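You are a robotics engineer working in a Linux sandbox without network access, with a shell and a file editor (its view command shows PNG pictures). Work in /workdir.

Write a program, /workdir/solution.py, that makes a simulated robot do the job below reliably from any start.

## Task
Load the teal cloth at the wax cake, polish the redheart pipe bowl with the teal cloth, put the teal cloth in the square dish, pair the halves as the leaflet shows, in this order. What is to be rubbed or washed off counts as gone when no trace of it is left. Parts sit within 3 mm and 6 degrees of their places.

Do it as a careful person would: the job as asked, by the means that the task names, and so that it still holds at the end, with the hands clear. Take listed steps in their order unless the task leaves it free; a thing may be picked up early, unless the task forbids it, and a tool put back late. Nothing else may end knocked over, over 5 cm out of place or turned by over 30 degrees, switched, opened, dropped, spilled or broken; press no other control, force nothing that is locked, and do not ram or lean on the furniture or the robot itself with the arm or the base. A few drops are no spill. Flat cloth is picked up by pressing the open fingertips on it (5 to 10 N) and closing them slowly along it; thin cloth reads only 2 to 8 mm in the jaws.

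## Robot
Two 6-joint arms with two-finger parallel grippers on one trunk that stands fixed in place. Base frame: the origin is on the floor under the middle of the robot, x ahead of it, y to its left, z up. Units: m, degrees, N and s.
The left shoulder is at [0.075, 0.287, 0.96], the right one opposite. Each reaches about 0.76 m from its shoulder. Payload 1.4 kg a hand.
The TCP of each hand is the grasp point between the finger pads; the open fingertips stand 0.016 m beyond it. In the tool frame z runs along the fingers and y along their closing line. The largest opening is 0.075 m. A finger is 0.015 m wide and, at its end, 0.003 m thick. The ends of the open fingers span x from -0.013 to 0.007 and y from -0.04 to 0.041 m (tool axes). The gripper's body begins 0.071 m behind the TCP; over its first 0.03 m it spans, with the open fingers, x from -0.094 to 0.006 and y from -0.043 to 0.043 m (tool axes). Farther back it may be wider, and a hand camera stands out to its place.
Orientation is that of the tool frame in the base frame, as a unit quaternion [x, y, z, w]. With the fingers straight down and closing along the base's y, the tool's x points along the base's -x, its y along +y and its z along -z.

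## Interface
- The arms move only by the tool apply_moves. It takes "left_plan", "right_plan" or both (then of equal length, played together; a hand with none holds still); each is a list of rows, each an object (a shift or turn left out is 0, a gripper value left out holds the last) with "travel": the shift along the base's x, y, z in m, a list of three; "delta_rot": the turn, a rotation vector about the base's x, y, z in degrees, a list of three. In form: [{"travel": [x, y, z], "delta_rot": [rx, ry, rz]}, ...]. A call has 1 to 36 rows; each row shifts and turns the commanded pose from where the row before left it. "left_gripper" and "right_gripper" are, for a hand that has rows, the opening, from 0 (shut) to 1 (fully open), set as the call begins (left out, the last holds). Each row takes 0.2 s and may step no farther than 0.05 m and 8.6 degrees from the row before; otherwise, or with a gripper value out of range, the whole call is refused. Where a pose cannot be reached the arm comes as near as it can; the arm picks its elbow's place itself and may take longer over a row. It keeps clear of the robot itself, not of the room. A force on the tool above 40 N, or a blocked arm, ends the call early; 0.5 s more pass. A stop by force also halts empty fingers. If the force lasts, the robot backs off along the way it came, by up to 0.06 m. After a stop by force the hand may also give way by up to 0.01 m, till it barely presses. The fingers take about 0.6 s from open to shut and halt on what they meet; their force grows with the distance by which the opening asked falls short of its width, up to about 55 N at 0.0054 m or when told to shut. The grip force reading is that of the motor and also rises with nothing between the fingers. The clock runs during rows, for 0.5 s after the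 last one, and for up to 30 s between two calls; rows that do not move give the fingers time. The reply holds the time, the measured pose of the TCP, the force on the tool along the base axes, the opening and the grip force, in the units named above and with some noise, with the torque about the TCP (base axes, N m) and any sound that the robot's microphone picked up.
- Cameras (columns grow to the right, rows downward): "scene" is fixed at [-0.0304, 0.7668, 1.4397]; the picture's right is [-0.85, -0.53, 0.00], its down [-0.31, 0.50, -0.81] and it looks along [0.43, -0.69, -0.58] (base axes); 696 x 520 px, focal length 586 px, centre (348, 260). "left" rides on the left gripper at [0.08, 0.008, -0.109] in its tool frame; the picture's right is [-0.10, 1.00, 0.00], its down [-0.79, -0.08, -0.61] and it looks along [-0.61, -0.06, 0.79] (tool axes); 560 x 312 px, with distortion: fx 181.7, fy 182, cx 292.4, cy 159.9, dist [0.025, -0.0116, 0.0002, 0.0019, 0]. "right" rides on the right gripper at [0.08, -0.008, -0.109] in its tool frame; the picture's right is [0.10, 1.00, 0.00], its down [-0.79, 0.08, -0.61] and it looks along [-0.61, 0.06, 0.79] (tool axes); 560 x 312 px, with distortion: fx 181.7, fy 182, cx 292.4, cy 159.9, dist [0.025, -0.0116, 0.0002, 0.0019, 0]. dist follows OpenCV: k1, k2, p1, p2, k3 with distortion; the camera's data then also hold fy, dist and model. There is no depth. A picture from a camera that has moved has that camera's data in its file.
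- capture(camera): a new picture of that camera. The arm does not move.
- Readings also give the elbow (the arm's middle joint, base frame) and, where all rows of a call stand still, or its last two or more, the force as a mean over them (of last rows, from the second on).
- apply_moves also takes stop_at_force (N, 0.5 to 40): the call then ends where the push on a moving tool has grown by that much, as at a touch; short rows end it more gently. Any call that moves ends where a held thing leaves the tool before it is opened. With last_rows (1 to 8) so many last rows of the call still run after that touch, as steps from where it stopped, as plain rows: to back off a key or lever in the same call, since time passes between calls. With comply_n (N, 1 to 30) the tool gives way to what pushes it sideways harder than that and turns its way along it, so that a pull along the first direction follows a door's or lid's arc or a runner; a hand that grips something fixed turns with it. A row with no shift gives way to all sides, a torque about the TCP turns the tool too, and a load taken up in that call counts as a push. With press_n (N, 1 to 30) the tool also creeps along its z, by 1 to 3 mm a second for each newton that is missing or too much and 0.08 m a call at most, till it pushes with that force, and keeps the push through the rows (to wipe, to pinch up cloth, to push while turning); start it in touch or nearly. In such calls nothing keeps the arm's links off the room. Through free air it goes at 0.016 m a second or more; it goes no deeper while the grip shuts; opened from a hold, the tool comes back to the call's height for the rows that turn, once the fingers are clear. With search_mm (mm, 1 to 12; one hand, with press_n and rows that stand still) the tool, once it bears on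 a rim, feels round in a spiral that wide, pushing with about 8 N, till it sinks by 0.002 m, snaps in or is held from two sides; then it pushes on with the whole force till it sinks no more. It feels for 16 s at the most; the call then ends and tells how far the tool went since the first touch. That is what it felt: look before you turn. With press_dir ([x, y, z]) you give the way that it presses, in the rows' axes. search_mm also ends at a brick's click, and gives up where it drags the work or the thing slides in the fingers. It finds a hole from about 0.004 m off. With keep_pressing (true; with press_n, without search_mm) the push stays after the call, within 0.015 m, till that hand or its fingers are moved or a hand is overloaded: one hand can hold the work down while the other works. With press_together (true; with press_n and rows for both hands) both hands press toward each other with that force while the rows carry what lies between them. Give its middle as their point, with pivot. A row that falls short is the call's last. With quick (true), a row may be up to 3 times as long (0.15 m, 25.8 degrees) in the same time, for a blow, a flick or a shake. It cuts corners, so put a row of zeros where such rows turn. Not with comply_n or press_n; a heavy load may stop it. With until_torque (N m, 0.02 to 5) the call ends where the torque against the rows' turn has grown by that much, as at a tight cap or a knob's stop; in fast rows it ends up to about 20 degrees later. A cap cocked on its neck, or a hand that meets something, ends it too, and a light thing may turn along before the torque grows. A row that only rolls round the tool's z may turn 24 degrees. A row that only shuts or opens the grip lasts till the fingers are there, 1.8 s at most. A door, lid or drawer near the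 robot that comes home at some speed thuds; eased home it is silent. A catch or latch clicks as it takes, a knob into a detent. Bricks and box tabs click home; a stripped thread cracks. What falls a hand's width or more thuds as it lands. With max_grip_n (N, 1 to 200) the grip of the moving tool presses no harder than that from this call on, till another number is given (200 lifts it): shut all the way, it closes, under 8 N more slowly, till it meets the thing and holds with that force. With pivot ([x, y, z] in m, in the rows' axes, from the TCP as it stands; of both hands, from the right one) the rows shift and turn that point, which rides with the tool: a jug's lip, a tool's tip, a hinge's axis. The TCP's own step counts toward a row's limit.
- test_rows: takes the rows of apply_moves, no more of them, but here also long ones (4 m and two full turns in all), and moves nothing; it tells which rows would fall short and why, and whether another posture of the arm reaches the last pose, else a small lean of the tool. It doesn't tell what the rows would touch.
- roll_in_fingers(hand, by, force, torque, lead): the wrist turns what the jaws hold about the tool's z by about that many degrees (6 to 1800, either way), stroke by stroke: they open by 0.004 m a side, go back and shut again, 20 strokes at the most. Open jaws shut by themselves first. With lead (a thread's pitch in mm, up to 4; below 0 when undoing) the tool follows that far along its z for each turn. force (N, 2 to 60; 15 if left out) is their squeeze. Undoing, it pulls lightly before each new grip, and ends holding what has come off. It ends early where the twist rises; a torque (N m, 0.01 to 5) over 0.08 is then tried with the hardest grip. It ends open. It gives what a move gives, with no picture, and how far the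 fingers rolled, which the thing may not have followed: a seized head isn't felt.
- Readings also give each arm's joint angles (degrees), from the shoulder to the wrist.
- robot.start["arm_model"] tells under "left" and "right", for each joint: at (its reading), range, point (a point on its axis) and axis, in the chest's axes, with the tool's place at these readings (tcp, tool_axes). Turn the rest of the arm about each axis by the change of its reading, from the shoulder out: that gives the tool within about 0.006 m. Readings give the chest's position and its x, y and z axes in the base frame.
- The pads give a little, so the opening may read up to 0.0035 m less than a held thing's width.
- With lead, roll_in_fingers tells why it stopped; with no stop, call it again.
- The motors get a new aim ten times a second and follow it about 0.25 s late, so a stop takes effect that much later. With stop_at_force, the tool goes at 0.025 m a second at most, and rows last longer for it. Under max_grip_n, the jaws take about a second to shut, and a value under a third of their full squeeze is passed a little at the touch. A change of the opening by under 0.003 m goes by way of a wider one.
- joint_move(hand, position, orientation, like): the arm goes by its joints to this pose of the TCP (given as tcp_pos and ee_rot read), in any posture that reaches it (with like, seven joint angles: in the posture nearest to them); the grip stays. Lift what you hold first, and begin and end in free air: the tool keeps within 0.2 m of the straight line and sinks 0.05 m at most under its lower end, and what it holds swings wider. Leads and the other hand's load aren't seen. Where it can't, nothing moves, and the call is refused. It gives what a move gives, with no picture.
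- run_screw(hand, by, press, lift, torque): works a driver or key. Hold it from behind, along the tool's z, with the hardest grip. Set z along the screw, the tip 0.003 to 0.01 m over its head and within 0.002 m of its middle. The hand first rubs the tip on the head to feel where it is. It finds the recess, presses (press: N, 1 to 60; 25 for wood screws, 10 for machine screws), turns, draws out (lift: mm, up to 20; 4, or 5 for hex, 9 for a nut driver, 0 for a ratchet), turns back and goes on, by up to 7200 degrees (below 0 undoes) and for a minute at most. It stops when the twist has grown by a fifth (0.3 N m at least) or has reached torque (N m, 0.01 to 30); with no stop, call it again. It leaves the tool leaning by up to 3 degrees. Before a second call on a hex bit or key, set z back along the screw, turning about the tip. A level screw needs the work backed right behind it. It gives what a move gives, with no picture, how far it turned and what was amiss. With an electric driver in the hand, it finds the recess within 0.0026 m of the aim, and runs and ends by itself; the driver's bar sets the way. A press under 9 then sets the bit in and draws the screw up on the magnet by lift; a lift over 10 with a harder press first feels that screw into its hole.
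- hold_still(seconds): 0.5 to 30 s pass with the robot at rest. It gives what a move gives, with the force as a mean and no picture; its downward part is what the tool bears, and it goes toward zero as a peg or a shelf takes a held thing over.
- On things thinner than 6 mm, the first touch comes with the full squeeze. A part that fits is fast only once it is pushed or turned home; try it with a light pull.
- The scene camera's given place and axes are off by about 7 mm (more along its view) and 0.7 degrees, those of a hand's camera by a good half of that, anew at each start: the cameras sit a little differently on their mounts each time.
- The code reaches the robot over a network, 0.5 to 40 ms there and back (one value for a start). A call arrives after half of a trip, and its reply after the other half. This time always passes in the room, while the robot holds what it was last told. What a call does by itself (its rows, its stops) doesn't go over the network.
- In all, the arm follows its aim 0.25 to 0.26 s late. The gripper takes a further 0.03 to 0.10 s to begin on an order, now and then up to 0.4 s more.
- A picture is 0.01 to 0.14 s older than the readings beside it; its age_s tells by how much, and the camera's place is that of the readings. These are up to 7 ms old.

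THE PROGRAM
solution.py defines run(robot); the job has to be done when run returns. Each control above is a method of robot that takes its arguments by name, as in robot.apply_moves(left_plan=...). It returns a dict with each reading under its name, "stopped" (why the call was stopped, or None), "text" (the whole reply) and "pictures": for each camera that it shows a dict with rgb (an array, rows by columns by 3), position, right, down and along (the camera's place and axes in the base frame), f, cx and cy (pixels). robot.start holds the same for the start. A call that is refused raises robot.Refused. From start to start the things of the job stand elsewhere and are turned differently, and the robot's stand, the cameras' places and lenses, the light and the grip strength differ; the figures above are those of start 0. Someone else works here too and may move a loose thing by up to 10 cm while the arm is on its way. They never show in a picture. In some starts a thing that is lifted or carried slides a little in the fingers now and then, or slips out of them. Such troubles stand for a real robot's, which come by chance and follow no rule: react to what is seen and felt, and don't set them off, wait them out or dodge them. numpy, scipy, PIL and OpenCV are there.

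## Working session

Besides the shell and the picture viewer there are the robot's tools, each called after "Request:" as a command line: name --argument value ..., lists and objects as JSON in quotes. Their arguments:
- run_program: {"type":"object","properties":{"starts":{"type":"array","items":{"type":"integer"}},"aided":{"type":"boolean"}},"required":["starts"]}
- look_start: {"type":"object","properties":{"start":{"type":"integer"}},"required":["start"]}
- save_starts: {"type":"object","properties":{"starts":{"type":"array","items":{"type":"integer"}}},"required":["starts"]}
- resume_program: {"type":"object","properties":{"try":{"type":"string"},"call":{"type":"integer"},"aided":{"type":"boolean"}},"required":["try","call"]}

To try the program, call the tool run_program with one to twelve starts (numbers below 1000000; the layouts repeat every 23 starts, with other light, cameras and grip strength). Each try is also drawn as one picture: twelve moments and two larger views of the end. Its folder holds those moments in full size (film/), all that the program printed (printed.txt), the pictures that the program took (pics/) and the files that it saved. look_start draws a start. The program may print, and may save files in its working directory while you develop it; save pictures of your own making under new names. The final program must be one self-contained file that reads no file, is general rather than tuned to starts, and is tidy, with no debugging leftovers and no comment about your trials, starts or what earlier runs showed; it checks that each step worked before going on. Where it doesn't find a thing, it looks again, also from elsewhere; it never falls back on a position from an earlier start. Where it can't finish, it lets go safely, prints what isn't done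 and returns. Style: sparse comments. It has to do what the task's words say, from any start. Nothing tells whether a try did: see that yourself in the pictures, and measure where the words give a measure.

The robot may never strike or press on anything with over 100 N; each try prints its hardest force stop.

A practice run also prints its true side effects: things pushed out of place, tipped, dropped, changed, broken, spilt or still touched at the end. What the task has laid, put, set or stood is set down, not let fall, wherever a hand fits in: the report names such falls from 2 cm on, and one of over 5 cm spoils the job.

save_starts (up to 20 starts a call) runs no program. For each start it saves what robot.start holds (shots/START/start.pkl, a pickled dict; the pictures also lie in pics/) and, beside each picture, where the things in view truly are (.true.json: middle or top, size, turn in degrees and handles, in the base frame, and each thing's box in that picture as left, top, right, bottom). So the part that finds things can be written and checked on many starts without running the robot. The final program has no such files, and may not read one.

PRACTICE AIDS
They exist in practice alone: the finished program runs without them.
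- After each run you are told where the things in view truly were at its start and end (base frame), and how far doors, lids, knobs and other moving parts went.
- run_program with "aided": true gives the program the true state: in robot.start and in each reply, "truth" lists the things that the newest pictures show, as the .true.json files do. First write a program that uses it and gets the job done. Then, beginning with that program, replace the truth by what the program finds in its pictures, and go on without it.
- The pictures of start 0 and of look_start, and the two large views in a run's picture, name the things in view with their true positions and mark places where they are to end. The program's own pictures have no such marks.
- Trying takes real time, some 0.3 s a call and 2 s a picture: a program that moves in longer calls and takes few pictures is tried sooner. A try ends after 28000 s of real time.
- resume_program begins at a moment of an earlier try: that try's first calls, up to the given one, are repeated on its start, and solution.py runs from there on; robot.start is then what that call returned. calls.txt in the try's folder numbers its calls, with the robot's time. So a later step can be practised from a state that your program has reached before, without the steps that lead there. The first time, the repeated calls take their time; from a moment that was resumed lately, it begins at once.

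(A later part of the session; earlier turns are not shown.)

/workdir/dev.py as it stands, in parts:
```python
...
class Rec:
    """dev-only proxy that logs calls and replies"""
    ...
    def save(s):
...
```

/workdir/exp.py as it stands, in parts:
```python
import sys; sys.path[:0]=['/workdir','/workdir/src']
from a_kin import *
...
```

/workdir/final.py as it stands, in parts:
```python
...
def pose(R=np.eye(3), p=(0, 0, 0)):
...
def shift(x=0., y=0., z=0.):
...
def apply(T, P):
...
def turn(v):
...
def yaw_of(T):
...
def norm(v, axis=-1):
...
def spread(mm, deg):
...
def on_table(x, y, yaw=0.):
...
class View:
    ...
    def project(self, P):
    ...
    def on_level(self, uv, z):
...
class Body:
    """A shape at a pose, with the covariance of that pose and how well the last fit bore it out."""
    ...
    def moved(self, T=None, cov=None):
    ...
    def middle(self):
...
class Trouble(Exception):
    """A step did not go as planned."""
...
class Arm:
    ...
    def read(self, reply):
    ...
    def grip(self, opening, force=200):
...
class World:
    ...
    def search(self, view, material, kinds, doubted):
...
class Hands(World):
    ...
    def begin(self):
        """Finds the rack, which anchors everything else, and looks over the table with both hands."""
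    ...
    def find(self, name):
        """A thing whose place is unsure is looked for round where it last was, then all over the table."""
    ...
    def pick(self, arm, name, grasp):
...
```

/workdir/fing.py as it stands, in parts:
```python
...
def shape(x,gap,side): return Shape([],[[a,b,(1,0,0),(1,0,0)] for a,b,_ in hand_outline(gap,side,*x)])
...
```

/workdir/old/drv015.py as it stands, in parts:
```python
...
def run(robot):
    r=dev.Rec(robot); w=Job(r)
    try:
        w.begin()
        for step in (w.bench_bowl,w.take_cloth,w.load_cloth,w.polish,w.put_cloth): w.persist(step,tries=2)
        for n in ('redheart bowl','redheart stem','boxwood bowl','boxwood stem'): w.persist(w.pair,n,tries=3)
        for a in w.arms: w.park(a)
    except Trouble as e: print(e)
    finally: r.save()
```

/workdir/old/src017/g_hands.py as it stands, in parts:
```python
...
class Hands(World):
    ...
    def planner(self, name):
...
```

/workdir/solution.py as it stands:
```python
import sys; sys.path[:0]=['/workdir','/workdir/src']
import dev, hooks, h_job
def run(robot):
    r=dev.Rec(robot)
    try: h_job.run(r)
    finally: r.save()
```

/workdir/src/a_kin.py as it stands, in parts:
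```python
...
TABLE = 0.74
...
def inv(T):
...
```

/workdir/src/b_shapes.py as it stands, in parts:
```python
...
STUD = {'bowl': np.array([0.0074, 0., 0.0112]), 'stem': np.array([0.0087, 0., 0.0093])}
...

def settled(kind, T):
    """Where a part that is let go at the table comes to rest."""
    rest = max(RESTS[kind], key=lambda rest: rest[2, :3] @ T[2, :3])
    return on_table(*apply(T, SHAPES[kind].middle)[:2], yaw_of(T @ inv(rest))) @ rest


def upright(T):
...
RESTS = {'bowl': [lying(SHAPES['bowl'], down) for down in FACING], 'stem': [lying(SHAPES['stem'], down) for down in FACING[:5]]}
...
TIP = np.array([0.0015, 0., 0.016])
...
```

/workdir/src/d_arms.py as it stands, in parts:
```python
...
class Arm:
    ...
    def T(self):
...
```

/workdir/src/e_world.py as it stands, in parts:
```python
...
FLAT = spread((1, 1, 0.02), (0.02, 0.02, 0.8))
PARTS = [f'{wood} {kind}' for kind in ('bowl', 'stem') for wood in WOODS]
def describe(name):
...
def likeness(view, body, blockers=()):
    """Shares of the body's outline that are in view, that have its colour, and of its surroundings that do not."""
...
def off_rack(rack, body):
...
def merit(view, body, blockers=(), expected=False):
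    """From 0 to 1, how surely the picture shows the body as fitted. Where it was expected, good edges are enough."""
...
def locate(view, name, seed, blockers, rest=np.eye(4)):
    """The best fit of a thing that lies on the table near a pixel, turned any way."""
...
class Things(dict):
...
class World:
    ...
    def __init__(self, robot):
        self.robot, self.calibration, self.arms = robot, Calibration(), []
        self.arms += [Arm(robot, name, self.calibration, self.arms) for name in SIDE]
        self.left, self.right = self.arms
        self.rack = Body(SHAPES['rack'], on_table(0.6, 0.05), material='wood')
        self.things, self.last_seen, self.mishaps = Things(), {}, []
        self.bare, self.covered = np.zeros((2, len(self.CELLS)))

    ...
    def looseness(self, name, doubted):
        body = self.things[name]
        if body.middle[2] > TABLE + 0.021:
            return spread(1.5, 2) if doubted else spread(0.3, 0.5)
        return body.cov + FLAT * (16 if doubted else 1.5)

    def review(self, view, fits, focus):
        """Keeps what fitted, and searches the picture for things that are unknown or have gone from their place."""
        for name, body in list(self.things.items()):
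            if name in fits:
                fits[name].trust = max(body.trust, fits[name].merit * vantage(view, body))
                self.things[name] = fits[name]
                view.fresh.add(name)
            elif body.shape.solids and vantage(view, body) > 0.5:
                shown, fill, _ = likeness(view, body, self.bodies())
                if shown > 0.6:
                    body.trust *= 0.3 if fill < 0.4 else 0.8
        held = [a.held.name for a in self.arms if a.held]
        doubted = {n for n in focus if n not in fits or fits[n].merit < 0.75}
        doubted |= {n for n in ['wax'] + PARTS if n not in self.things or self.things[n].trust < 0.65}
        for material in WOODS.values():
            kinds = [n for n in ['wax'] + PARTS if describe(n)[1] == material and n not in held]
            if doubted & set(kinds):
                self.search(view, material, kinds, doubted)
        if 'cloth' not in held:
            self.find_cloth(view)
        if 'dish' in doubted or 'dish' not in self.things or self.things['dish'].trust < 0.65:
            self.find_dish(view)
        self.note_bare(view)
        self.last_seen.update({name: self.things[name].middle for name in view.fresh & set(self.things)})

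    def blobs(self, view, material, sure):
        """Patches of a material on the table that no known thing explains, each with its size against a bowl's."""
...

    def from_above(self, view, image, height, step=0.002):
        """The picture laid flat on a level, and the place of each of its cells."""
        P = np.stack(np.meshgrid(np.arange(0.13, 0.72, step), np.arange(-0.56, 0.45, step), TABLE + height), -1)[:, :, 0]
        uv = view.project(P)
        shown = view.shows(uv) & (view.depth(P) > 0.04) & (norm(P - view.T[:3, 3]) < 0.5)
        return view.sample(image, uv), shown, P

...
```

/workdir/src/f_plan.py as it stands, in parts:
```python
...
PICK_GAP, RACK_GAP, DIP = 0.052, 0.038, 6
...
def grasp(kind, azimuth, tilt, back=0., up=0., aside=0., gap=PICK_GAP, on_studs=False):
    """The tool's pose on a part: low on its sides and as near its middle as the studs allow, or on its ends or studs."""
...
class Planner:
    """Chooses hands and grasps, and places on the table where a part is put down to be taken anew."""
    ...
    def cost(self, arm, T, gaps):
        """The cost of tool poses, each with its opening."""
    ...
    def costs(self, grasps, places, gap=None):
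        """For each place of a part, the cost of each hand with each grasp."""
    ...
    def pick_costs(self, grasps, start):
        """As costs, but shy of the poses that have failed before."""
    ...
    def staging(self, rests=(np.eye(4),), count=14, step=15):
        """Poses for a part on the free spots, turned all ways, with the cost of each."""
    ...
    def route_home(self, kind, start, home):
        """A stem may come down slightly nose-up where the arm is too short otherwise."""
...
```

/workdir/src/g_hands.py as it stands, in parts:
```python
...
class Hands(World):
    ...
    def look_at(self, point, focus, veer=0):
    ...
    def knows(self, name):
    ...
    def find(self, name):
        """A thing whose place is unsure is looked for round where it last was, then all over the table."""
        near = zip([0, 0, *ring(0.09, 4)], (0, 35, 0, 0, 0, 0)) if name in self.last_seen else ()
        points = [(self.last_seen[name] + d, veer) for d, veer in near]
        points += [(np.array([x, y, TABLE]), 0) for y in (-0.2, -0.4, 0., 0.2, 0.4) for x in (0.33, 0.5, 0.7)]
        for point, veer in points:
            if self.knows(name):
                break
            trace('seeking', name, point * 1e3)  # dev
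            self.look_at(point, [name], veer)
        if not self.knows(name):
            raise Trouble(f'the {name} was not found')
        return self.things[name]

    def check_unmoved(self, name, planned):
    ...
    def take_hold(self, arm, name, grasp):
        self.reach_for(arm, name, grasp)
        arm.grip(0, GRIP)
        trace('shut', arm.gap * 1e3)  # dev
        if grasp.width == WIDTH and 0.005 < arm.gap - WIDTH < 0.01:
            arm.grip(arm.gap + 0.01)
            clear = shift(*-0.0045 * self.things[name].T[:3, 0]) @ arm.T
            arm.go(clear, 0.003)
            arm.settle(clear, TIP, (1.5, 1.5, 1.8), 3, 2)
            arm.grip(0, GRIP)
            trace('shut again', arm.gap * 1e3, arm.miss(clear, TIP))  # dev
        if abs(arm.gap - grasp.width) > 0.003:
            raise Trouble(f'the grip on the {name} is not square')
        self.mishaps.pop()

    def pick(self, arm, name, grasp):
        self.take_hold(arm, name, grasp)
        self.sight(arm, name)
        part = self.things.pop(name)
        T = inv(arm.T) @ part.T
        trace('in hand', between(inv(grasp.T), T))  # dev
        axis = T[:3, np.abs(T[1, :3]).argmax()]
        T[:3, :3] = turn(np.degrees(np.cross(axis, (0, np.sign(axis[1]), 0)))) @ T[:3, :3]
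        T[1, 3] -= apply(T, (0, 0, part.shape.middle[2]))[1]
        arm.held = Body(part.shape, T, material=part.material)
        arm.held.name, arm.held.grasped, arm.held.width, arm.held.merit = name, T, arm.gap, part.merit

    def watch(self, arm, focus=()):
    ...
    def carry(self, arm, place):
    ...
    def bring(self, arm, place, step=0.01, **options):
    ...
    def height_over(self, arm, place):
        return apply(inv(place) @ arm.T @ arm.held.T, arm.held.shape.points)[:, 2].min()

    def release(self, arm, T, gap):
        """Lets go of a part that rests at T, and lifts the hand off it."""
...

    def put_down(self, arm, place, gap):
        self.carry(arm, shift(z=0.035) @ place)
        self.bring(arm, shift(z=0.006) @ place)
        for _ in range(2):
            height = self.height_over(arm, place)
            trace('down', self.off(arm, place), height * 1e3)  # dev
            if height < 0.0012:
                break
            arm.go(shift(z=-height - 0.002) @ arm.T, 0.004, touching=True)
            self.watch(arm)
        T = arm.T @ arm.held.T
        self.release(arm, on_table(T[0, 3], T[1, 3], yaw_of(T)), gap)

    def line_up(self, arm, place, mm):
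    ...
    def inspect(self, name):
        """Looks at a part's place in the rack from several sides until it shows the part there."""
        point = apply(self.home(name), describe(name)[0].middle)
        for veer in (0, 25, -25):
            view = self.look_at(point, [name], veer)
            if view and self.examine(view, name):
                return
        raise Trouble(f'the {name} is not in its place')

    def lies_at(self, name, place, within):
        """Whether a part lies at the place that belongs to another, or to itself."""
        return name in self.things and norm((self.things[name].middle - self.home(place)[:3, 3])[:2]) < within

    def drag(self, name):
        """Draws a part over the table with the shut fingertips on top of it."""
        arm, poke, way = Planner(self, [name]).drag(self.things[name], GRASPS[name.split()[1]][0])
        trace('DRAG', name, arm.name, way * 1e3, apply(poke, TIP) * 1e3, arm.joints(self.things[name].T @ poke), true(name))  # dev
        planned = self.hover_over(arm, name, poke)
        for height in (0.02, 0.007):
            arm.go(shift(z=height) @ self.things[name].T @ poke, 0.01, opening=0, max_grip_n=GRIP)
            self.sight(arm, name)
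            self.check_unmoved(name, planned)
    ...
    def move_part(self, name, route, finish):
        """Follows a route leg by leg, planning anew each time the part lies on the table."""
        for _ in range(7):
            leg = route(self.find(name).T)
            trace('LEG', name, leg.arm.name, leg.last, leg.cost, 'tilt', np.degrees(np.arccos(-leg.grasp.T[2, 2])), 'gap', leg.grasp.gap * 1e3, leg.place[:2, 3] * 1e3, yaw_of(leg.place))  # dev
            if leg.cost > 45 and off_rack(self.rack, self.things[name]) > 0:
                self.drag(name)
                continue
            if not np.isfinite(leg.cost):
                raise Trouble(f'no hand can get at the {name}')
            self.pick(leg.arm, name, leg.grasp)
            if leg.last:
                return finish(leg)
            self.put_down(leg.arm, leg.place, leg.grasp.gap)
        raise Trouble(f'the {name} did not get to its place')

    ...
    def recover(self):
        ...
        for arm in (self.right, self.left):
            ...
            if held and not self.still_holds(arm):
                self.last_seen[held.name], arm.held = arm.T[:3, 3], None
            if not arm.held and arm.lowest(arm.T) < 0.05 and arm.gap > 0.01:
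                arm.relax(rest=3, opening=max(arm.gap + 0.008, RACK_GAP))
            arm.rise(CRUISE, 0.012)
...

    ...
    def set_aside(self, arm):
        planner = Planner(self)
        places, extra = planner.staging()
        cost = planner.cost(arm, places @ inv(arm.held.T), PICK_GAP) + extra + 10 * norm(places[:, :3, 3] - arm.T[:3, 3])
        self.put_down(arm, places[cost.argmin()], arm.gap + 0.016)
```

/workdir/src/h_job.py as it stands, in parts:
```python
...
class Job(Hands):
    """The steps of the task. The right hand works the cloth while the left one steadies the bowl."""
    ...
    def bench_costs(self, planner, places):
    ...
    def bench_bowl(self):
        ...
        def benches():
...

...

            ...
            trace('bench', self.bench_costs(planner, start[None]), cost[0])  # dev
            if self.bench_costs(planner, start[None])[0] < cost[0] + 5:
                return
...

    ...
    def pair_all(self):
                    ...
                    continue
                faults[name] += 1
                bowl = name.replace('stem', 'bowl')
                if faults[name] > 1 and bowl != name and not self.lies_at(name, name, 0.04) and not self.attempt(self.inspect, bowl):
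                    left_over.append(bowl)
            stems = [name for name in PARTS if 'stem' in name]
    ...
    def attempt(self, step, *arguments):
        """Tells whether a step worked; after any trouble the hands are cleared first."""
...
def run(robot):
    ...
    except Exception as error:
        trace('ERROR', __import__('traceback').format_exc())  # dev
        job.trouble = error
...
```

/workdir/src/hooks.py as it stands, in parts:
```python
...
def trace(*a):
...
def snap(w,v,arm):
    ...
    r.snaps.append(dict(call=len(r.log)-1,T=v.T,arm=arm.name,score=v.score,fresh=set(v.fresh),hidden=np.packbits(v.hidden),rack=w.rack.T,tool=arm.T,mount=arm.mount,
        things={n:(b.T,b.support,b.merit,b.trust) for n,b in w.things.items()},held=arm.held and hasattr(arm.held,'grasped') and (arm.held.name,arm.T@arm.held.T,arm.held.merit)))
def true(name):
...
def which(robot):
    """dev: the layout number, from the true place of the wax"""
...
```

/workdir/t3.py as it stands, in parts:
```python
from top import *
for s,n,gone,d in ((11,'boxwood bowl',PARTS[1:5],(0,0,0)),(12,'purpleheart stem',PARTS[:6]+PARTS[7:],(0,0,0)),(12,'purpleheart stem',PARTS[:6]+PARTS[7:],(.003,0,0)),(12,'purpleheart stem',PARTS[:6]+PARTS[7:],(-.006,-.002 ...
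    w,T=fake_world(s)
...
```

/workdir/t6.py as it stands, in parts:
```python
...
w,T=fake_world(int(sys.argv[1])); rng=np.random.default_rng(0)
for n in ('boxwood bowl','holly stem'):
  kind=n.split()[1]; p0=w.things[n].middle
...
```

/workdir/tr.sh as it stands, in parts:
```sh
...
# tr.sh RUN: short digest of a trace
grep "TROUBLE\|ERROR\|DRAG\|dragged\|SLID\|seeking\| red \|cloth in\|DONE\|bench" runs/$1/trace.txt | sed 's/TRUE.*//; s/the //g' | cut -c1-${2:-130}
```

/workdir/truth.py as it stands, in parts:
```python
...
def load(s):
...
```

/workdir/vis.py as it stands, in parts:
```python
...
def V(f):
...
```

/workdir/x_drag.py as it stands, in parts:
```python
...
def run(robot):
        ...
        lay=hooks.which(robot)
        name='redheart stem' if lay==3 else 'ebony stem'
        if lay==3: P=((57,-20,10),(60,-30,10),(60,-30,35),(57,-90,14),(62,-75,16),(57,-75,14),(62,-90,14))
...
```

```bash
cd /workdir && python - <<'E'
import re
p='src/e_world.py'; s=open(p).read()
s=s.replace("""        self.things, self.last_seen, self.mishaps = Things(), {}, []
""","""        self.things, self.last_seen, self.mishaps, self.fallen = Things(), {}, [], set()
""")
s=s.replace("""        if body.middle[2] > TABLE + 0.021:
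            return spread""","""        if off_rack(self.rack, body) == 0:
            return spread""")
s=s.replace("""describe(n)[1] == material and n not in held]
""","""describe(n)[1] == material and n not in held and n not in self.fallen]
""")
s=s.replace('''    def from_above(self''','''    def strays(self, view, name):
        """Where the picture shows wood of a fallen part's kind that nothing else explains, the likeliest place first."""
        sure = [self.rack] + [b for n, b in self.things.items() if n != name and b.trust > 0.3]
        seeds = [seed for seed, size in self.blobs(view, describe(name)[1], sure) if 0.2 < size < 1.9]
        return sorted((view.on_level(seed, TABLE + 0.014) for seed in seeds), key=lambda at: norm(at - self.last_seen[name]))

    def recognise(self, name, at, views):
        """A fallen part may lie on any side; each is tried against all the pictures."""
        others, kind = [self.rack] + [b for n, b in self.things.items() if n != name], name.split()[1]
        bodies = [locate(view, name, view.project(at), others, rest) for view in views for rest in RESTS[kind]]
        for body in bodies:
            body.cov = 9 * FLAT + spread(0.3, 1.5)
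            for view in views:
                body.cov = body.cov + 0.3 * FLAT
                fit(view, [body], None, others, (3, 2, 1.6))
            fits = [body.moved(cov=0.5 * FLAT) for view in views]
            for view, b in zip(views, fits):
                fit(view, [b], None, others, (2, 1.6))
            body.trust = body.merit = np.average([merit(v, b, others) for v, b in zip(views, fits)], None, [likeness(v, body, others)[0] + 0.01 for v in views])
        best = max(bodies, key=lambda b: b.merit + 0.02 * upright(b.T))
        trace('recognise', name, np.array([max(b.merit for b in bodies[k::len(RESTS[kind])]) for k in range(len(RESTS[kind]))]) * 100, best.middle * 1e3, yaw_of(best.T), true(name))  # dev
        if best.merit > 0.55:
            best.T, best.cov = settled(kind, best.T), FLAT
            self.things[name], self.last_seen[name] = best, best.middle
            if upright(best.T):
                self.fallen.remove(name)

    def from_above(self''')
open(p,'w').write(s)

p='src/b_shapes.py'; s=open(p).read()
s=s.replace('''def settled(kind, T):
    """Where a part that is let go at the table comes to rest."""
    rest = max(RESTS[kind], key=lambda rest: rest[2, :3] @ T[2, :3])
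    return''','''def rest_of(kind, T):
    return max(RESTS[kind], key=lambda rest: rest[2, :3] @ T[2, :3])


def settled(kind, T):
    """Where a part that is let go at the table comes to rest."""
    rest = rest_of(kind, T)
    return''')
open(p,'w').write(s)

p='src/g_hands.py'; s=open(p).read()
s=s.replace('''            self.look_at(point, [name], veer)
        if not self.knows(name):
            raise Trouble(f'the {name} was not found')
        return self.things[name]
''','''            view = self.look_at(point, [name], veer)
            for at in self.strays(view, name)[:2] if view and name in self.fallen else ():
                if not self.knows(name):
                    views = [self.look_at(at, (), veer) for veer in (-45, 0, 45)]
                    self.recognise(name, at, [v for v in views if v] or [view])
        if not self.knows(name):
            self.upset(name)
            raise Trouble(f'the {name} was not found')
        return self.things[name]

    def upset(self, name):
        """From now on it is in doubt on which side a part lies."""
        if name in PARTS:
            self.things.pop(name, None)
            self.last_seen.setdefault(name, self.rack.middle)
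            self.fallen.add(name)
''')
s=s.replace('''            clear = shift(*-0.0045 * self.things[name].T[:3, 0]) @ arm.T
''','''            away = self.things[name].T[:3, :3] @ ((apply(grasp.T, TIP) - STUD[name.split()[1]]) * (1, 0, 1))
            away[2] = max(away[2], 0)
            clear = shift(*0.0045 * away / norm(away)) @ arm.T
''')
s=s.replace('''        axis = T[:3, np.abs(T[1, :3]).argmax()]
        T[:3, :3] = turn(np.degrees(np.cross(axis, (0, np.sign(axis[1]), 0)))) @ T[:3, :3]
        T[1, 3] -= apply(T, (0, 0, part.shape.middle[2]))[1]
        arm.held = Body(part.shape, T, material=part.material)
        arm.held.name, arm.held.grasped, arm.held.width, arm.held.merit = name, T, arm.gap, part.merit
''','''        T[:3, :3] = turn(np.degrees(np.cross(T[:3, :3] @ grasp.T[:3, 1], (0, 1, 0)))) @ T[:3, :3]
        T[1, 3] -= apply(T, part.shape.middle)[1]
        arm.held = Body(part.shape, T, material=part.material)
        arm.held.name, arm.held.rest, arm.held.width = name, rest_of(name.split()[1], part.T), arm.gap
''')
s=s.replace('''    def put_down(self, arm, place, gap):
        self.carry(arm, shift(z=0.035) @ place)
        self.bring(arm, shift(z=0.006) @ place)
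        for _ in range(2):
            height = self.height_over(arm, place)
''','''    def put_down(self, arm, place, gap):
        name = arm.held.name
        self.carry(arm, shift(z=0.035) @ place)
        self.bring(arm, shift(z=0.006) @ place)
        for _ in range(2):
            height = self.height_over(arm, shift(z=TABLE))
''')
s=s.replace('''        T = arm.T @ arm.held.T
        self.release(arm, on_table(T[0, 3], T[1, 3], yaw_of(T)), gap)
''','''        self.release(arm, settled(name.split()[1], arm.T @ arm.held.T), gap)
        if name in self.fallen:
            self.upset(name)
''')
s=s.replace("arm.held.shape.points)[:, 2].min()","arm.held.shape.corners)[:, 2].min()")
s=s.replace("        for _ in range(7):\n            leg = route","        for _ in range(9):\n            leg = route")
s=s.replace("            if leg.cost > 45 and off_rack(self.rack, self.things[name]) > 0:","            if leg.cost > 45 and off_rack(self.rack, self.things[name]) > 0:")
s=s.replace('''                self.last_seen[held.name], arm.held = arm.T[:3, 3], None
''','''                self.last_seen[held.name], arm.held = arm.T[:3, 3], None
                self.upset(held.name)
''')
s=s.replace("        places, extra = planner.staging()\n        cost = planner.cost(arm, places @ inv(arm.held.T), PICK_GAP)","        places, extra = planner.staging([arm.held.rest])\n        cost = planner.cost(arm, places @ inv(arm.held.T), PICK_GAP)")
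open(p,'w').write(s)

p='src/h_job.py'; s=open(p).read()
s=s.replace("            if self.bench_costs(planner, start[None])[0] < cost[0] + 5:","            if upright(start) and self.bench_costs(planner, start[None])[0] < cost[0] + 5:")
s=s.replace('''                faults[name] += 1
''','''                faults[name] += 1
                if faults[name] % 2 == 0 and name in self.things and off_rack(self.rack, self.things[name]) > 0:
                    self.upset(name)
''')
open(p,'w').write(s)
p='src/hooks.py'; s=open(p).read()
s=s.replace("hasattr(arm.held,'grasped')","hasattr(arm.held,'rest')")
open(p,'w').write(s)
E
grep -n "grasped\|held.merit" src/*.py; cp -r old/src024 /tmp/src024; (python t2.py 1 2 11 12 18 19 > /tmp/new.txt &) ; sed -n 1,12p surv.py; sed -n 1,8p vis.py
```

```text
src/g_hands.py:227:            trace('over', self.off(arm, place), arm.held.merit)  # dev
src/hooks.py:20:        things={n:(b.T,b.support,b.merit,b.trust) for n,b in w.things.items()},held=arm.held and hasattr(arm.held,'rest') and (arm.held.name,arm.T@arm.held.T,arm.held.merit)))
from vis import *
import time
class Fake:
    def __init__(s,log):
        s.start=dict(log[0][2]); s.start['pictures']={c:dev.pic(p) for c,p in s.start['pictures'].items()}
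    def capture(s,camera): return {'pictures':{camera:dev.pic(s.next['pictures'][camera])}}
def report(w,T):
    c=np.array(T['teal cloth']['centre']); A=on_table(c[0]+.130,c[1]+.108)@inv(w.rack.T); o=[]
    for n in PARTS+['wax','dish']:
        if n not in w.things: o.append(n[:3]+n.split()[-1][0]+' MISSING'); continue
        b=w.things[n]; e=between(tpose(T[tname(n)]),A@b.T); y=e[5] if ' ' in n else wrap(2*e[5])/2
        o.append(f"{n[:3]+n.split()[-1][0].upper()} {norm(e[:2])*1e3:.0f}/{y:.0f}/{b.trust:.2f}")
from exp import *
import json,cv2,glob,mos,truth as TR
def V(f):
    f=f[:-4] if f.endswith('.png') else f
    j=json.load(open(f+'.json')); j['rgb']=cv2.imread(f+'.png')[...,::-1]; v=View(j); v.file=f; return v
def tpose(t):
    c=t['centre']; return on_table(c[0],c[1],t['yaw'])@shift(.0014*('stem' in t['name']))
def draw(v,bodies,scale=3,crop=None,blockers=(),rot=True,gamma=.8,lumps=False,mask=True):
```

```bash
cd /workdir && head -5 exp.py; sleep 100; cat /tmp/new.txt; mkdir -p /tmp/o && sed 's#/workdir/src#/tmp/src024#' exp.py | head -3
```

```text
import sys; sys.path[:0]=['/workdir','/workdir/src']
from a_kin import *
import dev
np.set_printoptions(precision=2,suppress=True,linewidth=200)
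class X:
1 2s holB[27] lE27 l+51
2 1s holB[27] l+54n r+51 | purS[24] r+33n l+52
11 1s boxB NONE
12 3s purS NONE | redS[24] r+52 l+52
18 2s holB[28] lE27 l+45 | purS[30] r+38 l+42
19 2s holB[43] l-58n l+27 | purS[27] l+51n
import sys; sys.path[:0]=['/workdir','/tmp/src024']
from a_kin import *
import dev
```

```bash
cd /workdir && cp exp.py /tmp/exp_keep.py && sed -i '1s#/workdir/src#/tmp/src024#' exp.py && python -c "
import t2,f_plan; print(f_plan.__file__)" && python t2.py 1 2 11 12 18 19; python t3.py; cp /tmp/exp_keep.py exp.py; python t3.py
```

```text
/tmp/src024/f_plan.py
1 2s holB[27] lE27 l+51
2 2s holB[27] l+54n r+51 | purS[24] r+33n l+52
11 1s boxB NONE
12 3s purS NONE | redS[24] r+52 l+52
18 2s holB[28] lE27 l+45 | purS[30] r+38 l+42
19 2s holB[43] l-58n l+27 | purS[27] l+51n
11 left way [-80.   0.   0.] q [-3. 76. 51. -3.  9. 81.] tilt 56.0 tip [ 4.  0. 31.] cost [0.7] route 56.99898998530539 0.3s
12 right way [-31. -74.   0.] q [ 23.  83.  41.  -1.  -2. -91.] tilt 56.0 tip [-17.   0.  14.] cost [8.6] route inf 0.3s
12 right way [-57. -57.   0.] q [ 22.  85.  39.   0.  -2. -91.] tilt 56.0 tip [-17.   0.  14.] cost [9.6] route inf 0.3s
12 right way [-31. -74.   0.] q [ 22.  81.  47.  -4.  -2. -91.] tilt 56.0 tip [-17.  -0.  14.] cost [6.7] route inf 0.3s
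12 right way [-31. -74.   0.] q [ 24.  76.  54.  -6.  -9. -81.] tilt 56.0 tip [-17.  -0.  14.] cost [3.2] route inf 0.3s
12 right way [-31. -74.   0.] q [25. 77. 46.  1.  4. 18.] tilt 56.0 tip [-14.   0.  15.] cost [1.3] route inf 0.3s
11 left way [-80.   0.   0.] q [-3. 76. 51. -3.  9. 81.] tilt 56.0 tip [ 4.  0. 31.] cost [0.7] route 56.99898998530539 0.3s
12 right way [-31. -74.   0.] q [ 23.  83.  41.  -1.  -2. -91.] tilt 56.0 tip [-17.   0.  14.] cost [8.6] route inf 0.3s
12 right way [-57. -57.   0.] q [ 22.  85.  39.   0.  -2. -91.] tilt 56.0 tip [-17.   0.  14.] cost [9.6] route inf 0.3s
12 right way [-31. -74.   0.] q [ 22.  81.  47.  -4.  -2. -91.] tilt 56.0 tip [-17.  -0.  14.] cost [6.7] route inf 0.3s
12 right way [-31. -74.   0.] q [ 24.  76.  54.  -6.  -9. -81.] tilt 56.0 tip [-17.  -0.  14.] cost [3.2] route inf 0.3s
12 right way [-31. -74.   0.] q [25. 77. 46.  1.  4. 18.] tilt 56.0 tip [-14.   0.  15.] cost [1.3] route inf 0.4s
```

```bash
cd /workdir && cat > x_drop.py <<'E'
import sys; sys.path[:0]=['/workdir','/workdir/src']
import dev, hooks
from h_job import *
def run(robot):
    r=dev.Rec(robot)
    try:
        j=Job(r); j.begin(); lay=hooks.which(robot); rng=np.random.default_rng(lay)
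        names={0:['boxwood bowl','holly stem','ebony bowl','purpleheart stem','holly bowl'],14:['holly bowl','ebony stem','boxwood stem','purpleheart bowl','boxwood bowl']}[lay]
        for i,name in enumerate(names):
            kind=name.split()[1]
            def drop():
                start=j.find(name).T; p=Planner(j,[name]); grasps=GRASPS[kind][2]
                R=[RESTS[kind][k] for k in ((1,),(2,3),(4,),(1,),(2,3))[i]]
                R=[shift(z=.03)@pose(turn(np.array(t)))@x for x in R for t in ((0,0,0),(25,0,0),(-25,0,0),(0,25,0),(0,-25,0))]
                if i in (0,3): R=[shift(z=.05)@pose(turn(np.array(t)))@RESTS[kind][0] for t in ((0,125,0),(0,-125,0),(125,0,0),(-125,0,0),(0,110,0),(0,-110,0))]
                goals,extra=p.staging(R,6,30); table=p.costs(grasps,goals)+extra[:,None]
                first=p.pick_costs(grasps,start).ravel(); k=(first+table.min(0)).argmin(); goal=goals[table[:,k].argmin()]
                arm,g=j.arms[k//len(grasps)],grasps[k%len(grasps)]
                trace('X drop',name,(first+table.min(0))[k])
                if not np.isfinite((first+table.min(0))[k]): raise Trouble('no drop')
                j.pick(arm,name,g); j.carry(arm,goal); arm.held=None; j.last_seen[name]=arm.T[:3,3]; arm.grip(OPEN); j.upset(name)
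            def right():
                for _ in range(6):
                    T=j.find(name).T
                    if upright(T): trace('X upright',name,true(name)); return
                    leg=j.route_home(name,T); trace('LEG',name,leg.arm.name,leg.cost,leg.grasp.width*1e3,leg.grasp.cost)
                    if not np.isfinite(leg.cost): raise Trouble('inf')
                    j.pick(leg.arm,name,leg.grasp); j.put_down(leg.arm,leg.place,leg.grasp.gap)
            if j.attempt(drop): any(j.attempt(right) for _ in range(3))
    except Exception:
        trace('ERROR', __import__('traceback').format_exc())
    finally: r.save()
E
cp x_drop.py solution.py
```

```text
(no output)
```

Request:
run_program --starts '[0,14]' --aided true

```text
start 0: the program ran to its end; ended at 451 s after 229 calls; force stops 0; side effects: none; picture: runs/025_start0/film.png
truly, at the start (base frame, m): teal cloth middle [0.455, 0.002, 0.742], its own corners [[0.408, 0.049, 0.742], [0.417, -0.05, 0.742], [0.501, -0.044, 0.742], [0.492, 0.055, 0.742]], 100% lying open; wax cake middle [0.429, -0.115, 0.755], turned 23.0 degrees; redheart pipe bowl middle [0.343, -0.306, 0.757], turned -136.0 degrees; square dish top [0.27, -0.134, 0.744], turned -99.0 degrees; boxwood pipe bowl middle [0.445, 0.311, 0.757], turned -57.0 degrees; boxwood pipe stem middle [0.55, -0.263, 0.745], turned -21.0 degrees; purpleheart pipe bowl middle [0.504, 0.418, 0.757], turned 29.0 degrees; purpleheart pipe stem middle [0.598, -0.115, 0.745], turned -29.0 degrees; holly pipe bowl middle [0.591, 0.424, 0.757], turned 133.0 degrees; holly pipe stem middle [0.523, -0.109, 0.745], turned 5.0 degrees; ebony pipe bowl middle [0.407, 0.244, 0.757], turned 2.0 degrees; ebony pipe stem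 middle [0.632, -0.183, 0.745], turned 20.0 degrees; redheart pipe stem middle [0.519, -0.185, 0.745], turned 17.0 degrees; square dish middle [0.27, -0.134, 0.748], turned -99.0 degrees
truly, at the end (base frame, m): teal cloth middle [0.455, 0.002, 0.742], its own corners [[0.408, 0.049, 0.742], [0.417, -0.05, 0.742], [0.501, -0.044, 0.742], [0.492, 0.055, 0.742]], 100% lying open; wax cake middle [0.429, -0.115, 0.755], turned 23.0 degrees; redheart pipe bowl middle [0.343, -0.306, 0.757], turned -136.0 degrees; square dish top [0.27, -0.134, 0.744], turned -99.0 degrees; boxwood pipe bowl middle [0.261, 0.008, 0.757], turned -121.0 degrees; boxwood pipe stem middle [0.55, -0.263, 0.745], turned -21.0 degrees; purpleheart pipe bowl middle [0.504, 0.418, 0.757], turned 29.0 degrees; purpleheart pipe stem middle [0.185, 0.213, 0.751], turned 7.0 degrees; holly pipe bowl middle [0.422, 0.133, 0.757], turned -3.0 degrees; holly pipe stem middle [0.317, 0.116, 0.745], turned -15.0 degrees; ebony pipe bowl middle [0.512, 0.171, 0.757], turned -167.0 degrees; ebony pipe stem middle [0.632, -0.183, 0.745], turned 20.0 degrees; redheart pipe stem middle [0.519, -0.185, 0.745], turned 17.0 degrees; square dish middle [0.27, -0.134, 0.748], turned -99.0 degrees; leaflet middle [0.746, 0.186, 0.873], turned -88.0 degrees; small drill bush middle [0.425, 0.489, 0.758], turned -90.0 degrees

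start 14: the program ran to its end; ended at 521 s after 241 calls; force stops 0; side effects: none; picture: runs/025_start14/film.png
truly, at the start (base frame, m): teal cloth middle [0.455, -0.148, 0.742], its own corners [[0.408, -0.101, 0.742], [0.417, -0.2, 0.742], [0.501, -0.194, 0.742], [0.492, -0.095, 0.742]], 100% lying open; wax cake middle [0.329, -0.226, 0.755], turned 111.0 degrees; redheart pipe bowl middle [0.467, -0.452, 0.757], turned -93.0 degrees; square dish top [0.255, -0.343, 0.744], turned -89.0 degrees; boxwood pipe bowl middle [0.456, 0.221, 0.757], turned -178.0 degrees; boxwood pipe stem middle [0.408, -0.314, 0.745], turned -12.0 degrees; purpleheart pipe bowl middle [0.278, 0.206, 0.757], turned -26.0 degrees; purpleheart pipe stem middle [0.602, -0.244, 0.745], turned -4.0 degrees; holly pipe bowl middle [0.647, 0.169, 0.757], turned -128.0 degrees; holly pipe stem middle [0.493, -0.264, 0.745], turned 45.0 degrees; ebony pipe bowl middle [0.296, 0.055, 0.757], turned -23.0 degrees; ebony pipe stem middle [0.616, -0.366, 0.745], turned 10.0 degrees; redheart pipe stem middle [0.512, -0.336, 0.745], turned 15.0 degrees; small drill bush middle [0.425, 0.381, 0.758], turned -90.0 degrees; small drill bush middle [0.425, 0.339, 0.758], turned -90.0 degrees; square dish middle [0.255, -0.343, 0.748], turned -89.0 degrees
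truly, at the end (base frame, m): teal cloth middle [0.455, -0.148, 0.742], its own corners [[0.408, -0.101, 0.742], [0.417, -0.2, 0.742], [0.501, -0.194, 0.742], [0.492, -0.095, 0.742]], 100% lying open; wax cake middle [0.329, -0.226, 0.755], turned 111.0 degrees; redheart pipe bowl middle [0.467, -0.452, 0.757], turned -93.0 degrees; square dish top [0.255, -0.343, 0.744], turned -89.0 degrees; boxwood pipe bowl middle [0.392, 0.1, 0.757], turned -29.0 degrees; boxwood pipe stem middle [0.247, -0.029, 0.745], turned 120.0 degrees; purpleheart pipe bowl middle [0.33, -0.063, 0.757], turned -90.0 degrees; purpleheart pipe stem middle [0.602, -0.244, 0.745], turned -4.0 degrees; holly pipe bowl middle [0.647, 0.169, 0.757], turned -128.0 degrees; holly pipe stem middle [0.493, -0.264, 0.745], turned 45.0 degrees; ebony pipe bowl middle [0.296, 0.055, 0.757], turned -23.0 degrees; ebony pipe stem middle [0.427, 0.005, 0.745], turned 18.0 degrees; redheart pipe stem middle [0.512, -0.336, 0.745], turned 15.0 degrees; square dish middle [0.255, -0.343, 0.748], turned -89.0 degrees; small drill bush middle [0.425, 0.339, 0.758], turned -90.0 degrees; small drill bush middle [0.465, 0.339, 0.758], turned -90.0 degrees
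```

```bash
cd /workdir; for s in 0 14; do grep "X \|recognise\|TROUBLE\|ERROR\|LEG\|seeking\|SLID" runs/025_start$s/trace.txt | sed 's/\.0 / /g; s/TRUE \[[^]]*\]/T/' | cut -c1-150; echo; done
```

```text
33 p14 t54 X drop boxwood bowl 0.00
47 p19 t84 seeking boxwood bowl [344 23.6 794.5]
60 p23 t112 recognise boxwood bowl [34868.6 27923.3 25140.1 26.7 75.9 59.8] [334.1 6.1 763.6] -141.67 T -80 90
60 p23 t112 LEG boxwood bowl left 5.00 25.80 0.00
82 p32 t152 seeking boxwood bowl [266.2 1 754.3]
95 p36 t180 recognise boxwood bowl [89102.6 74212.6 40765.6 42.7 35.3 40.2] [267.9 -2.2 756.4] -121.16 T -121 0
95 p36 t180 X upright boxwood bowl T -121 0
95 p36 t180 X drop holly stem 3.92
108 p41 t209 seeking holly stem [329.6 62.8 788.7]
121 p45 t236 recognise holly stem [90.2 77.5 27.6 31.6 30.7] [324.5 105.2 746.8] -14.90 T -15 15
121 p45 t236 X upright holly stem T -15 15
121 p45 t236 X drop ebony bowl 0.78
136 p50 t267 seeking ebony bowl [468.3 157.4 792.6]
148 p54 t289 recognise ebony bowl [86606.2 62661.1 43799.9 44.6 38.8 37.4] [519.3 161.3 754.3] -167.06 T -167 0
148 p54 t289 X upright ebony bowl T -167 0
148 p54 t289 X drop purpleheart stem 22.84
166 p59 t321 seeking purpleheart stem [273.7 221.5 804.3]
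173 p61 t340 recognise purpleheart stem [81.2 88.9 44.4 40.6 19.0] [188.4 205.1 747.5] 7.88 T 7 180
173 p61 t340 LEG purpleheart stem left inf 25.80 6.16
173 p61 t340 TROUBLE inf
173 p61 t340 LEG purpleheart stem left inf 25.80 6.16
173 p61 t340 TROUBLE inf
173 p61 t340 LEG purpleheart stem left inf 25.80 6.16
173 p61 t340 TROUBLE inf
173 p61 t340 X drop holly bowl 0.90
186 p66 t374 seeking holly bowl [414.9 153.2 790.0]
198 p70 t395 recognise holly bowl [40179.9 55647.6 58928.7 89.6 34 32.2] [436.6 147.3 757.0] 126.10 T 126 90
198 p70 t395 LEG holly bowl left 10.24 44.70 1.09
217 p78 t429 seeking holly bowl [428.5 121.3 754.2]
229 p82 t451 recognise holly bowl [87478.7 53841.5 50230.5 50.1 40.1 34.2] [429.8 123 754.6] -2.35 T -3 0
229 p82 t451 X upright holly bowl T -3 0

37 p14 t71 X drop holly bowl inf
37 p14 t71 TROUBLE no drop
37 p14 t71 X drop ebony stem 6.22
53 p19 t110 seeking ebony stem [440.7 -9.1 792.1]
66 p23 t140 recognise ebony stem [81.7 63.5 31.8 34.1 23.4] [450 23.5 746.7] 17.97 T 18 15
66 p23 t140 X upright ebony stem T 18 15
66 p23 t140 X drop boxwood stem 7.42
80 p28 t174 seeking boxwood stem [285.4 -0.6 807.1]
92 p32 t198 recognise boxwood stem [30.1 30.6 33.9 33.6 80.8] [277 -5.7 762.7] 141.68 T 139 90
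92 p32 t198 LEG boxwood stem right 7.10 25.80 1.80
113 p40 t244 seeking boxwood stem [267.8 -8.5 747.2]
125 p43 t269 TROUBLE the right arm fell short of its path
126 p43 t270 seeking boxwood stem [267.8 -8.5 747.2]
137 p46 t292 TROUBLE the right arm fell short of its path
137 p46 t292 seeking boxwood stem [267.8 -8.5 747.2]
148 p49 t313 TROUBLE the right arm fell short of its path
149 p49 t314 X drop purpleheart bowl 11.00
166 p54 t349 seeking purpleheart bowl [353 17.2 799.1]
178 p58 t377 recognise purpleheart bowl [89267 67407.6 47904.8 44.4 25.9 35.1] [351.5 -45.1 755.1] -90.66 T -90 0
178 p58 t377 X upright purpleheart bowl T -90 0
178 p58 t377 X drop boxwood bowl 0.79
192 p63 t412 seeking boxwood bowl [275 -111.3 788.4]
205 p67 t443 recognise boxwood bowl [45484.6 53837 55639.2 85.5 28.4 31.5] [279.4 -106.2 757.7] 146.81 T 148 90
205 p67 t443 LEG boxwood bowl left 5.65 44.70 0.78
229 p76 t497 seeking boxwood bowl [415 116 754.3]
241 p80 t521 recognise boxwood bowl [83129.1 54021.3 51134.5 48.5 39.6 39.7] [415.4 116.4 755.2] -29.33 T -29 0
241 p80 t521 X upright boxwood bowl T -29 0
```

```bash
cd /workdir && python - <<'E'
from exp import *
log=dev.load('025_start14')
for i in (122,123,124,125):
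    n,kw,r=log[i]; print(i,n,len(kw.get('right_plan',kw.get('left_plan',[]))),list(kw)[:1], r.get('text','')[:420].replace('\n',' | ')); print(r.get('right_tcp_pos'),r.get('right_joint angles'),r.get('left_tcp_pos'))
E
```

```text
122 capture 0 ['camera'] taken
None None None
123 apply_moves 5 ['right_plan'] t: 265.2 | left_tcp_pos: [0.2457, 0.364, 0.9247] | left_ee_rot: [-0.016, 0.996, 0.011, 0.084] | left_contact_force: [1.4, -0.3, 0.6] | left_wrist_torque: [0.03, 0.09, 0.07] | left_finger_gap: 0.0749 | left_finger_force: 0.1 | left_joint angles: [-17.0, -15.3, 0.0, 129.5, 56.2, 88.6, -15.0] | left_elbow: [0.0119, 0.2849, 1.215] | right_tcp_pos: [0.2529, -0.015, 0.8314] | right_ee_rot: [-0.484, 0.873, 0.001, 0.054] | right_contact_force: [0
[0.2529, -0.015, 0.8314] [57.4, 27.6, 0.0, 104.4, 42.4, 92.8, -0.7] [0.2457, 0.364, 0.9247]
124 apply_moves 14 ['right_plan'] t: 268.1 | left_tcp_pos: [0.2458, 0.364, 0.9247] | left_ee_rot: [-0.016, 0.996, 0.011, 0.084] | left_contact_force: [1.6, -0.1, 0.8] | left_wrist_torque: [0.04, 0.07, 0.07] | left_finger_gap: 0.0749 | left_finger_force: 0.1 | left_joint angles: [-17.0, -15.3, 0.0, 129.5, 56.2, 88.6, -15.0] | left_elbow: [0.0119, 0.2849, 1.215] | right_tcp_pos: [0.2408, -0.0174, 0.8228] | right_ee_rot: [0.78, -0.625, -0.013, -0.029] | right_contact_force: 
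[0.2408, -0.0174, 0.8228] [61.9, 26.5, 0.0, 108.7, 41.3, 89.3, -40.6] [0.2458, 0.364, 0.9247]
125 joint_move 0 ['hand'] t: 268.8 | left_tcp_pos: [0.2458, 0.364, 0.9247] | left_ee_rot: [-0.016, 0.996, 0.011, 0.084] | left_contact_force: [1.6, -0.5, -0.3] | left_wrist_torque: [0.05, 0.11, 0.1] | left_finger_gap: 0.0749 | left_finger_force: 0.1 | left_joint angles: [-17.0, -15.3, 0.0, 129.5, 56.2, 88.5, -15.0] | left_elbow: [0.0119, 0.2849, 1.215] | right_tcp_pos: [0.2423, -0.0178, 0.8228] | right_ee_rot: [0.778, -0.627, -0.011, -0.03] | right_contact_force: 
[0.2423, -0.0178, 0.8228] [61.7, 26.5, 0.0, 108.7, 41.2, 89.4, -40.5] [0.2458, 0.364, 0.9247]
```

View /workdir/start0/pics/000_scene.png

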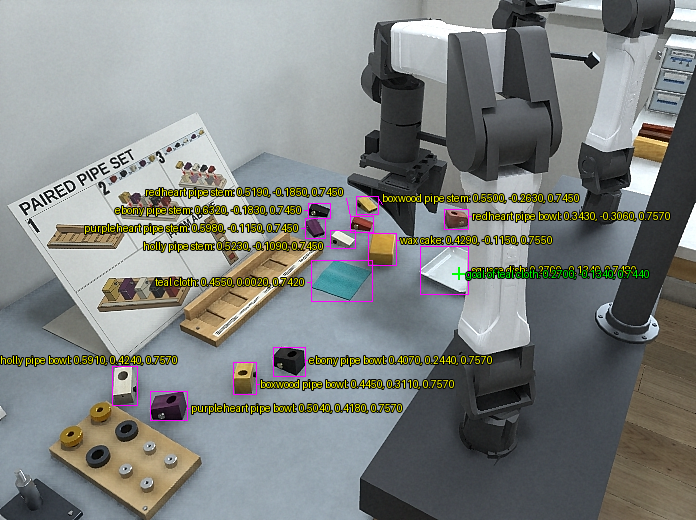

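```bash
cd /workdir && python - <<'E'
from exp import *
log=dev.load('025_start14')
for i in (124,):
    n,kw,r=log[i]; print(r['text'][800:])
import glob,re,collections
for d in sorted(glob.glob('runs/0[12]*')):
    try: log=pickle.load(open(d+'/log.pkl','rb')) if False else __import__('pickle').load(open(d+'/log.pkl','rb'))
    except Exception as e: continue
    for i,(n,kw,r) in enumerate(log):
        t=r.get('text','')
        m=re.search(r'[^\n]*(out of reach|short)[^\n]*',t)
        if m and int(d[5:8])>=17: print(d,i,m.group(0)[:230],r['left_tcp_pos'] if 'left_plan' in kw else r['right_tcp_pos'])
E
```

```text
rn about the tool's z of: [170.0, 0.0]
chest position: [-0.0, 0.0, 0.9598]
chest axes: [[1.0, 0.0, 0.0], [0.0, 1.0, 0.0], [0.0, 0.0, 1.0]]
runs/025_start14 124 right hand out of reach, approached as far as the arm can: row 12 (row 12: the arm would meet the robot's body; short by 0.004 m and 0.0 degrees) [0.2408, -0.0174, 0.8228]
runs/025_start14 136 right hand out of reach, approached as far as the arm can: row 12 (row 12: the arm would meet the robot's body; short by 0.004 m and 0.0 degrees) [0.2411, -0.0164, 0.824]
runs/025_start14 147 right hand out of reach, approached as far as the arm can: row 12 (row 12: the arm would meet the robot's body; short by 0.004 m and 0.0 degrees) [0.241, -0.0177, 0.8219]
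```

```bash
cd /workdir && python - <<'E'
from vis import *
v=V('start0/pics/000_scene')
for z in (.74,.76,.78,.8,.82):
    print(z,v.on_level([[360,483],[360,505],[480,300],[560,180]],z).round(3).tolist())
im=cv2.imread('start0/pics/000_scene.png')[380:520,320:560]; cv2.imwrite('v/a.jpg',cv2.resize(im,None,fx=3,fy=3))
E
```

```text
0.74 [[0.198, 0.365, 0.74], [0.182, 0.392, 0.74], [0.202, -0.082, 0.74], [0.205, -0.638, 0.74]]
0.76 [[0.191, 0.376, 0.76], [0.176, 0.403, 0.76], [0.196, -0.058, 0.76], [0.198, -0.597, 0.76]]
0.78 [[0.185, 0.388, 0.78], [0.17, 0.414, 0.78], [0.189, -0.034, 0.78], [0.192, -0.557, 0.78]]
0.8 [[0.178, 0.399, 0.8], [0.163, 0.424, 0.8], [0.182, -0.009, 0.8], [0.185, -0.517, 0.8]]
0.82 [[0.172, 0.411, 0.82], [0.157, 0.435, 0.82], [0.176, 0.015, 0.82], [0.178, -0.477, 0.82]]
```

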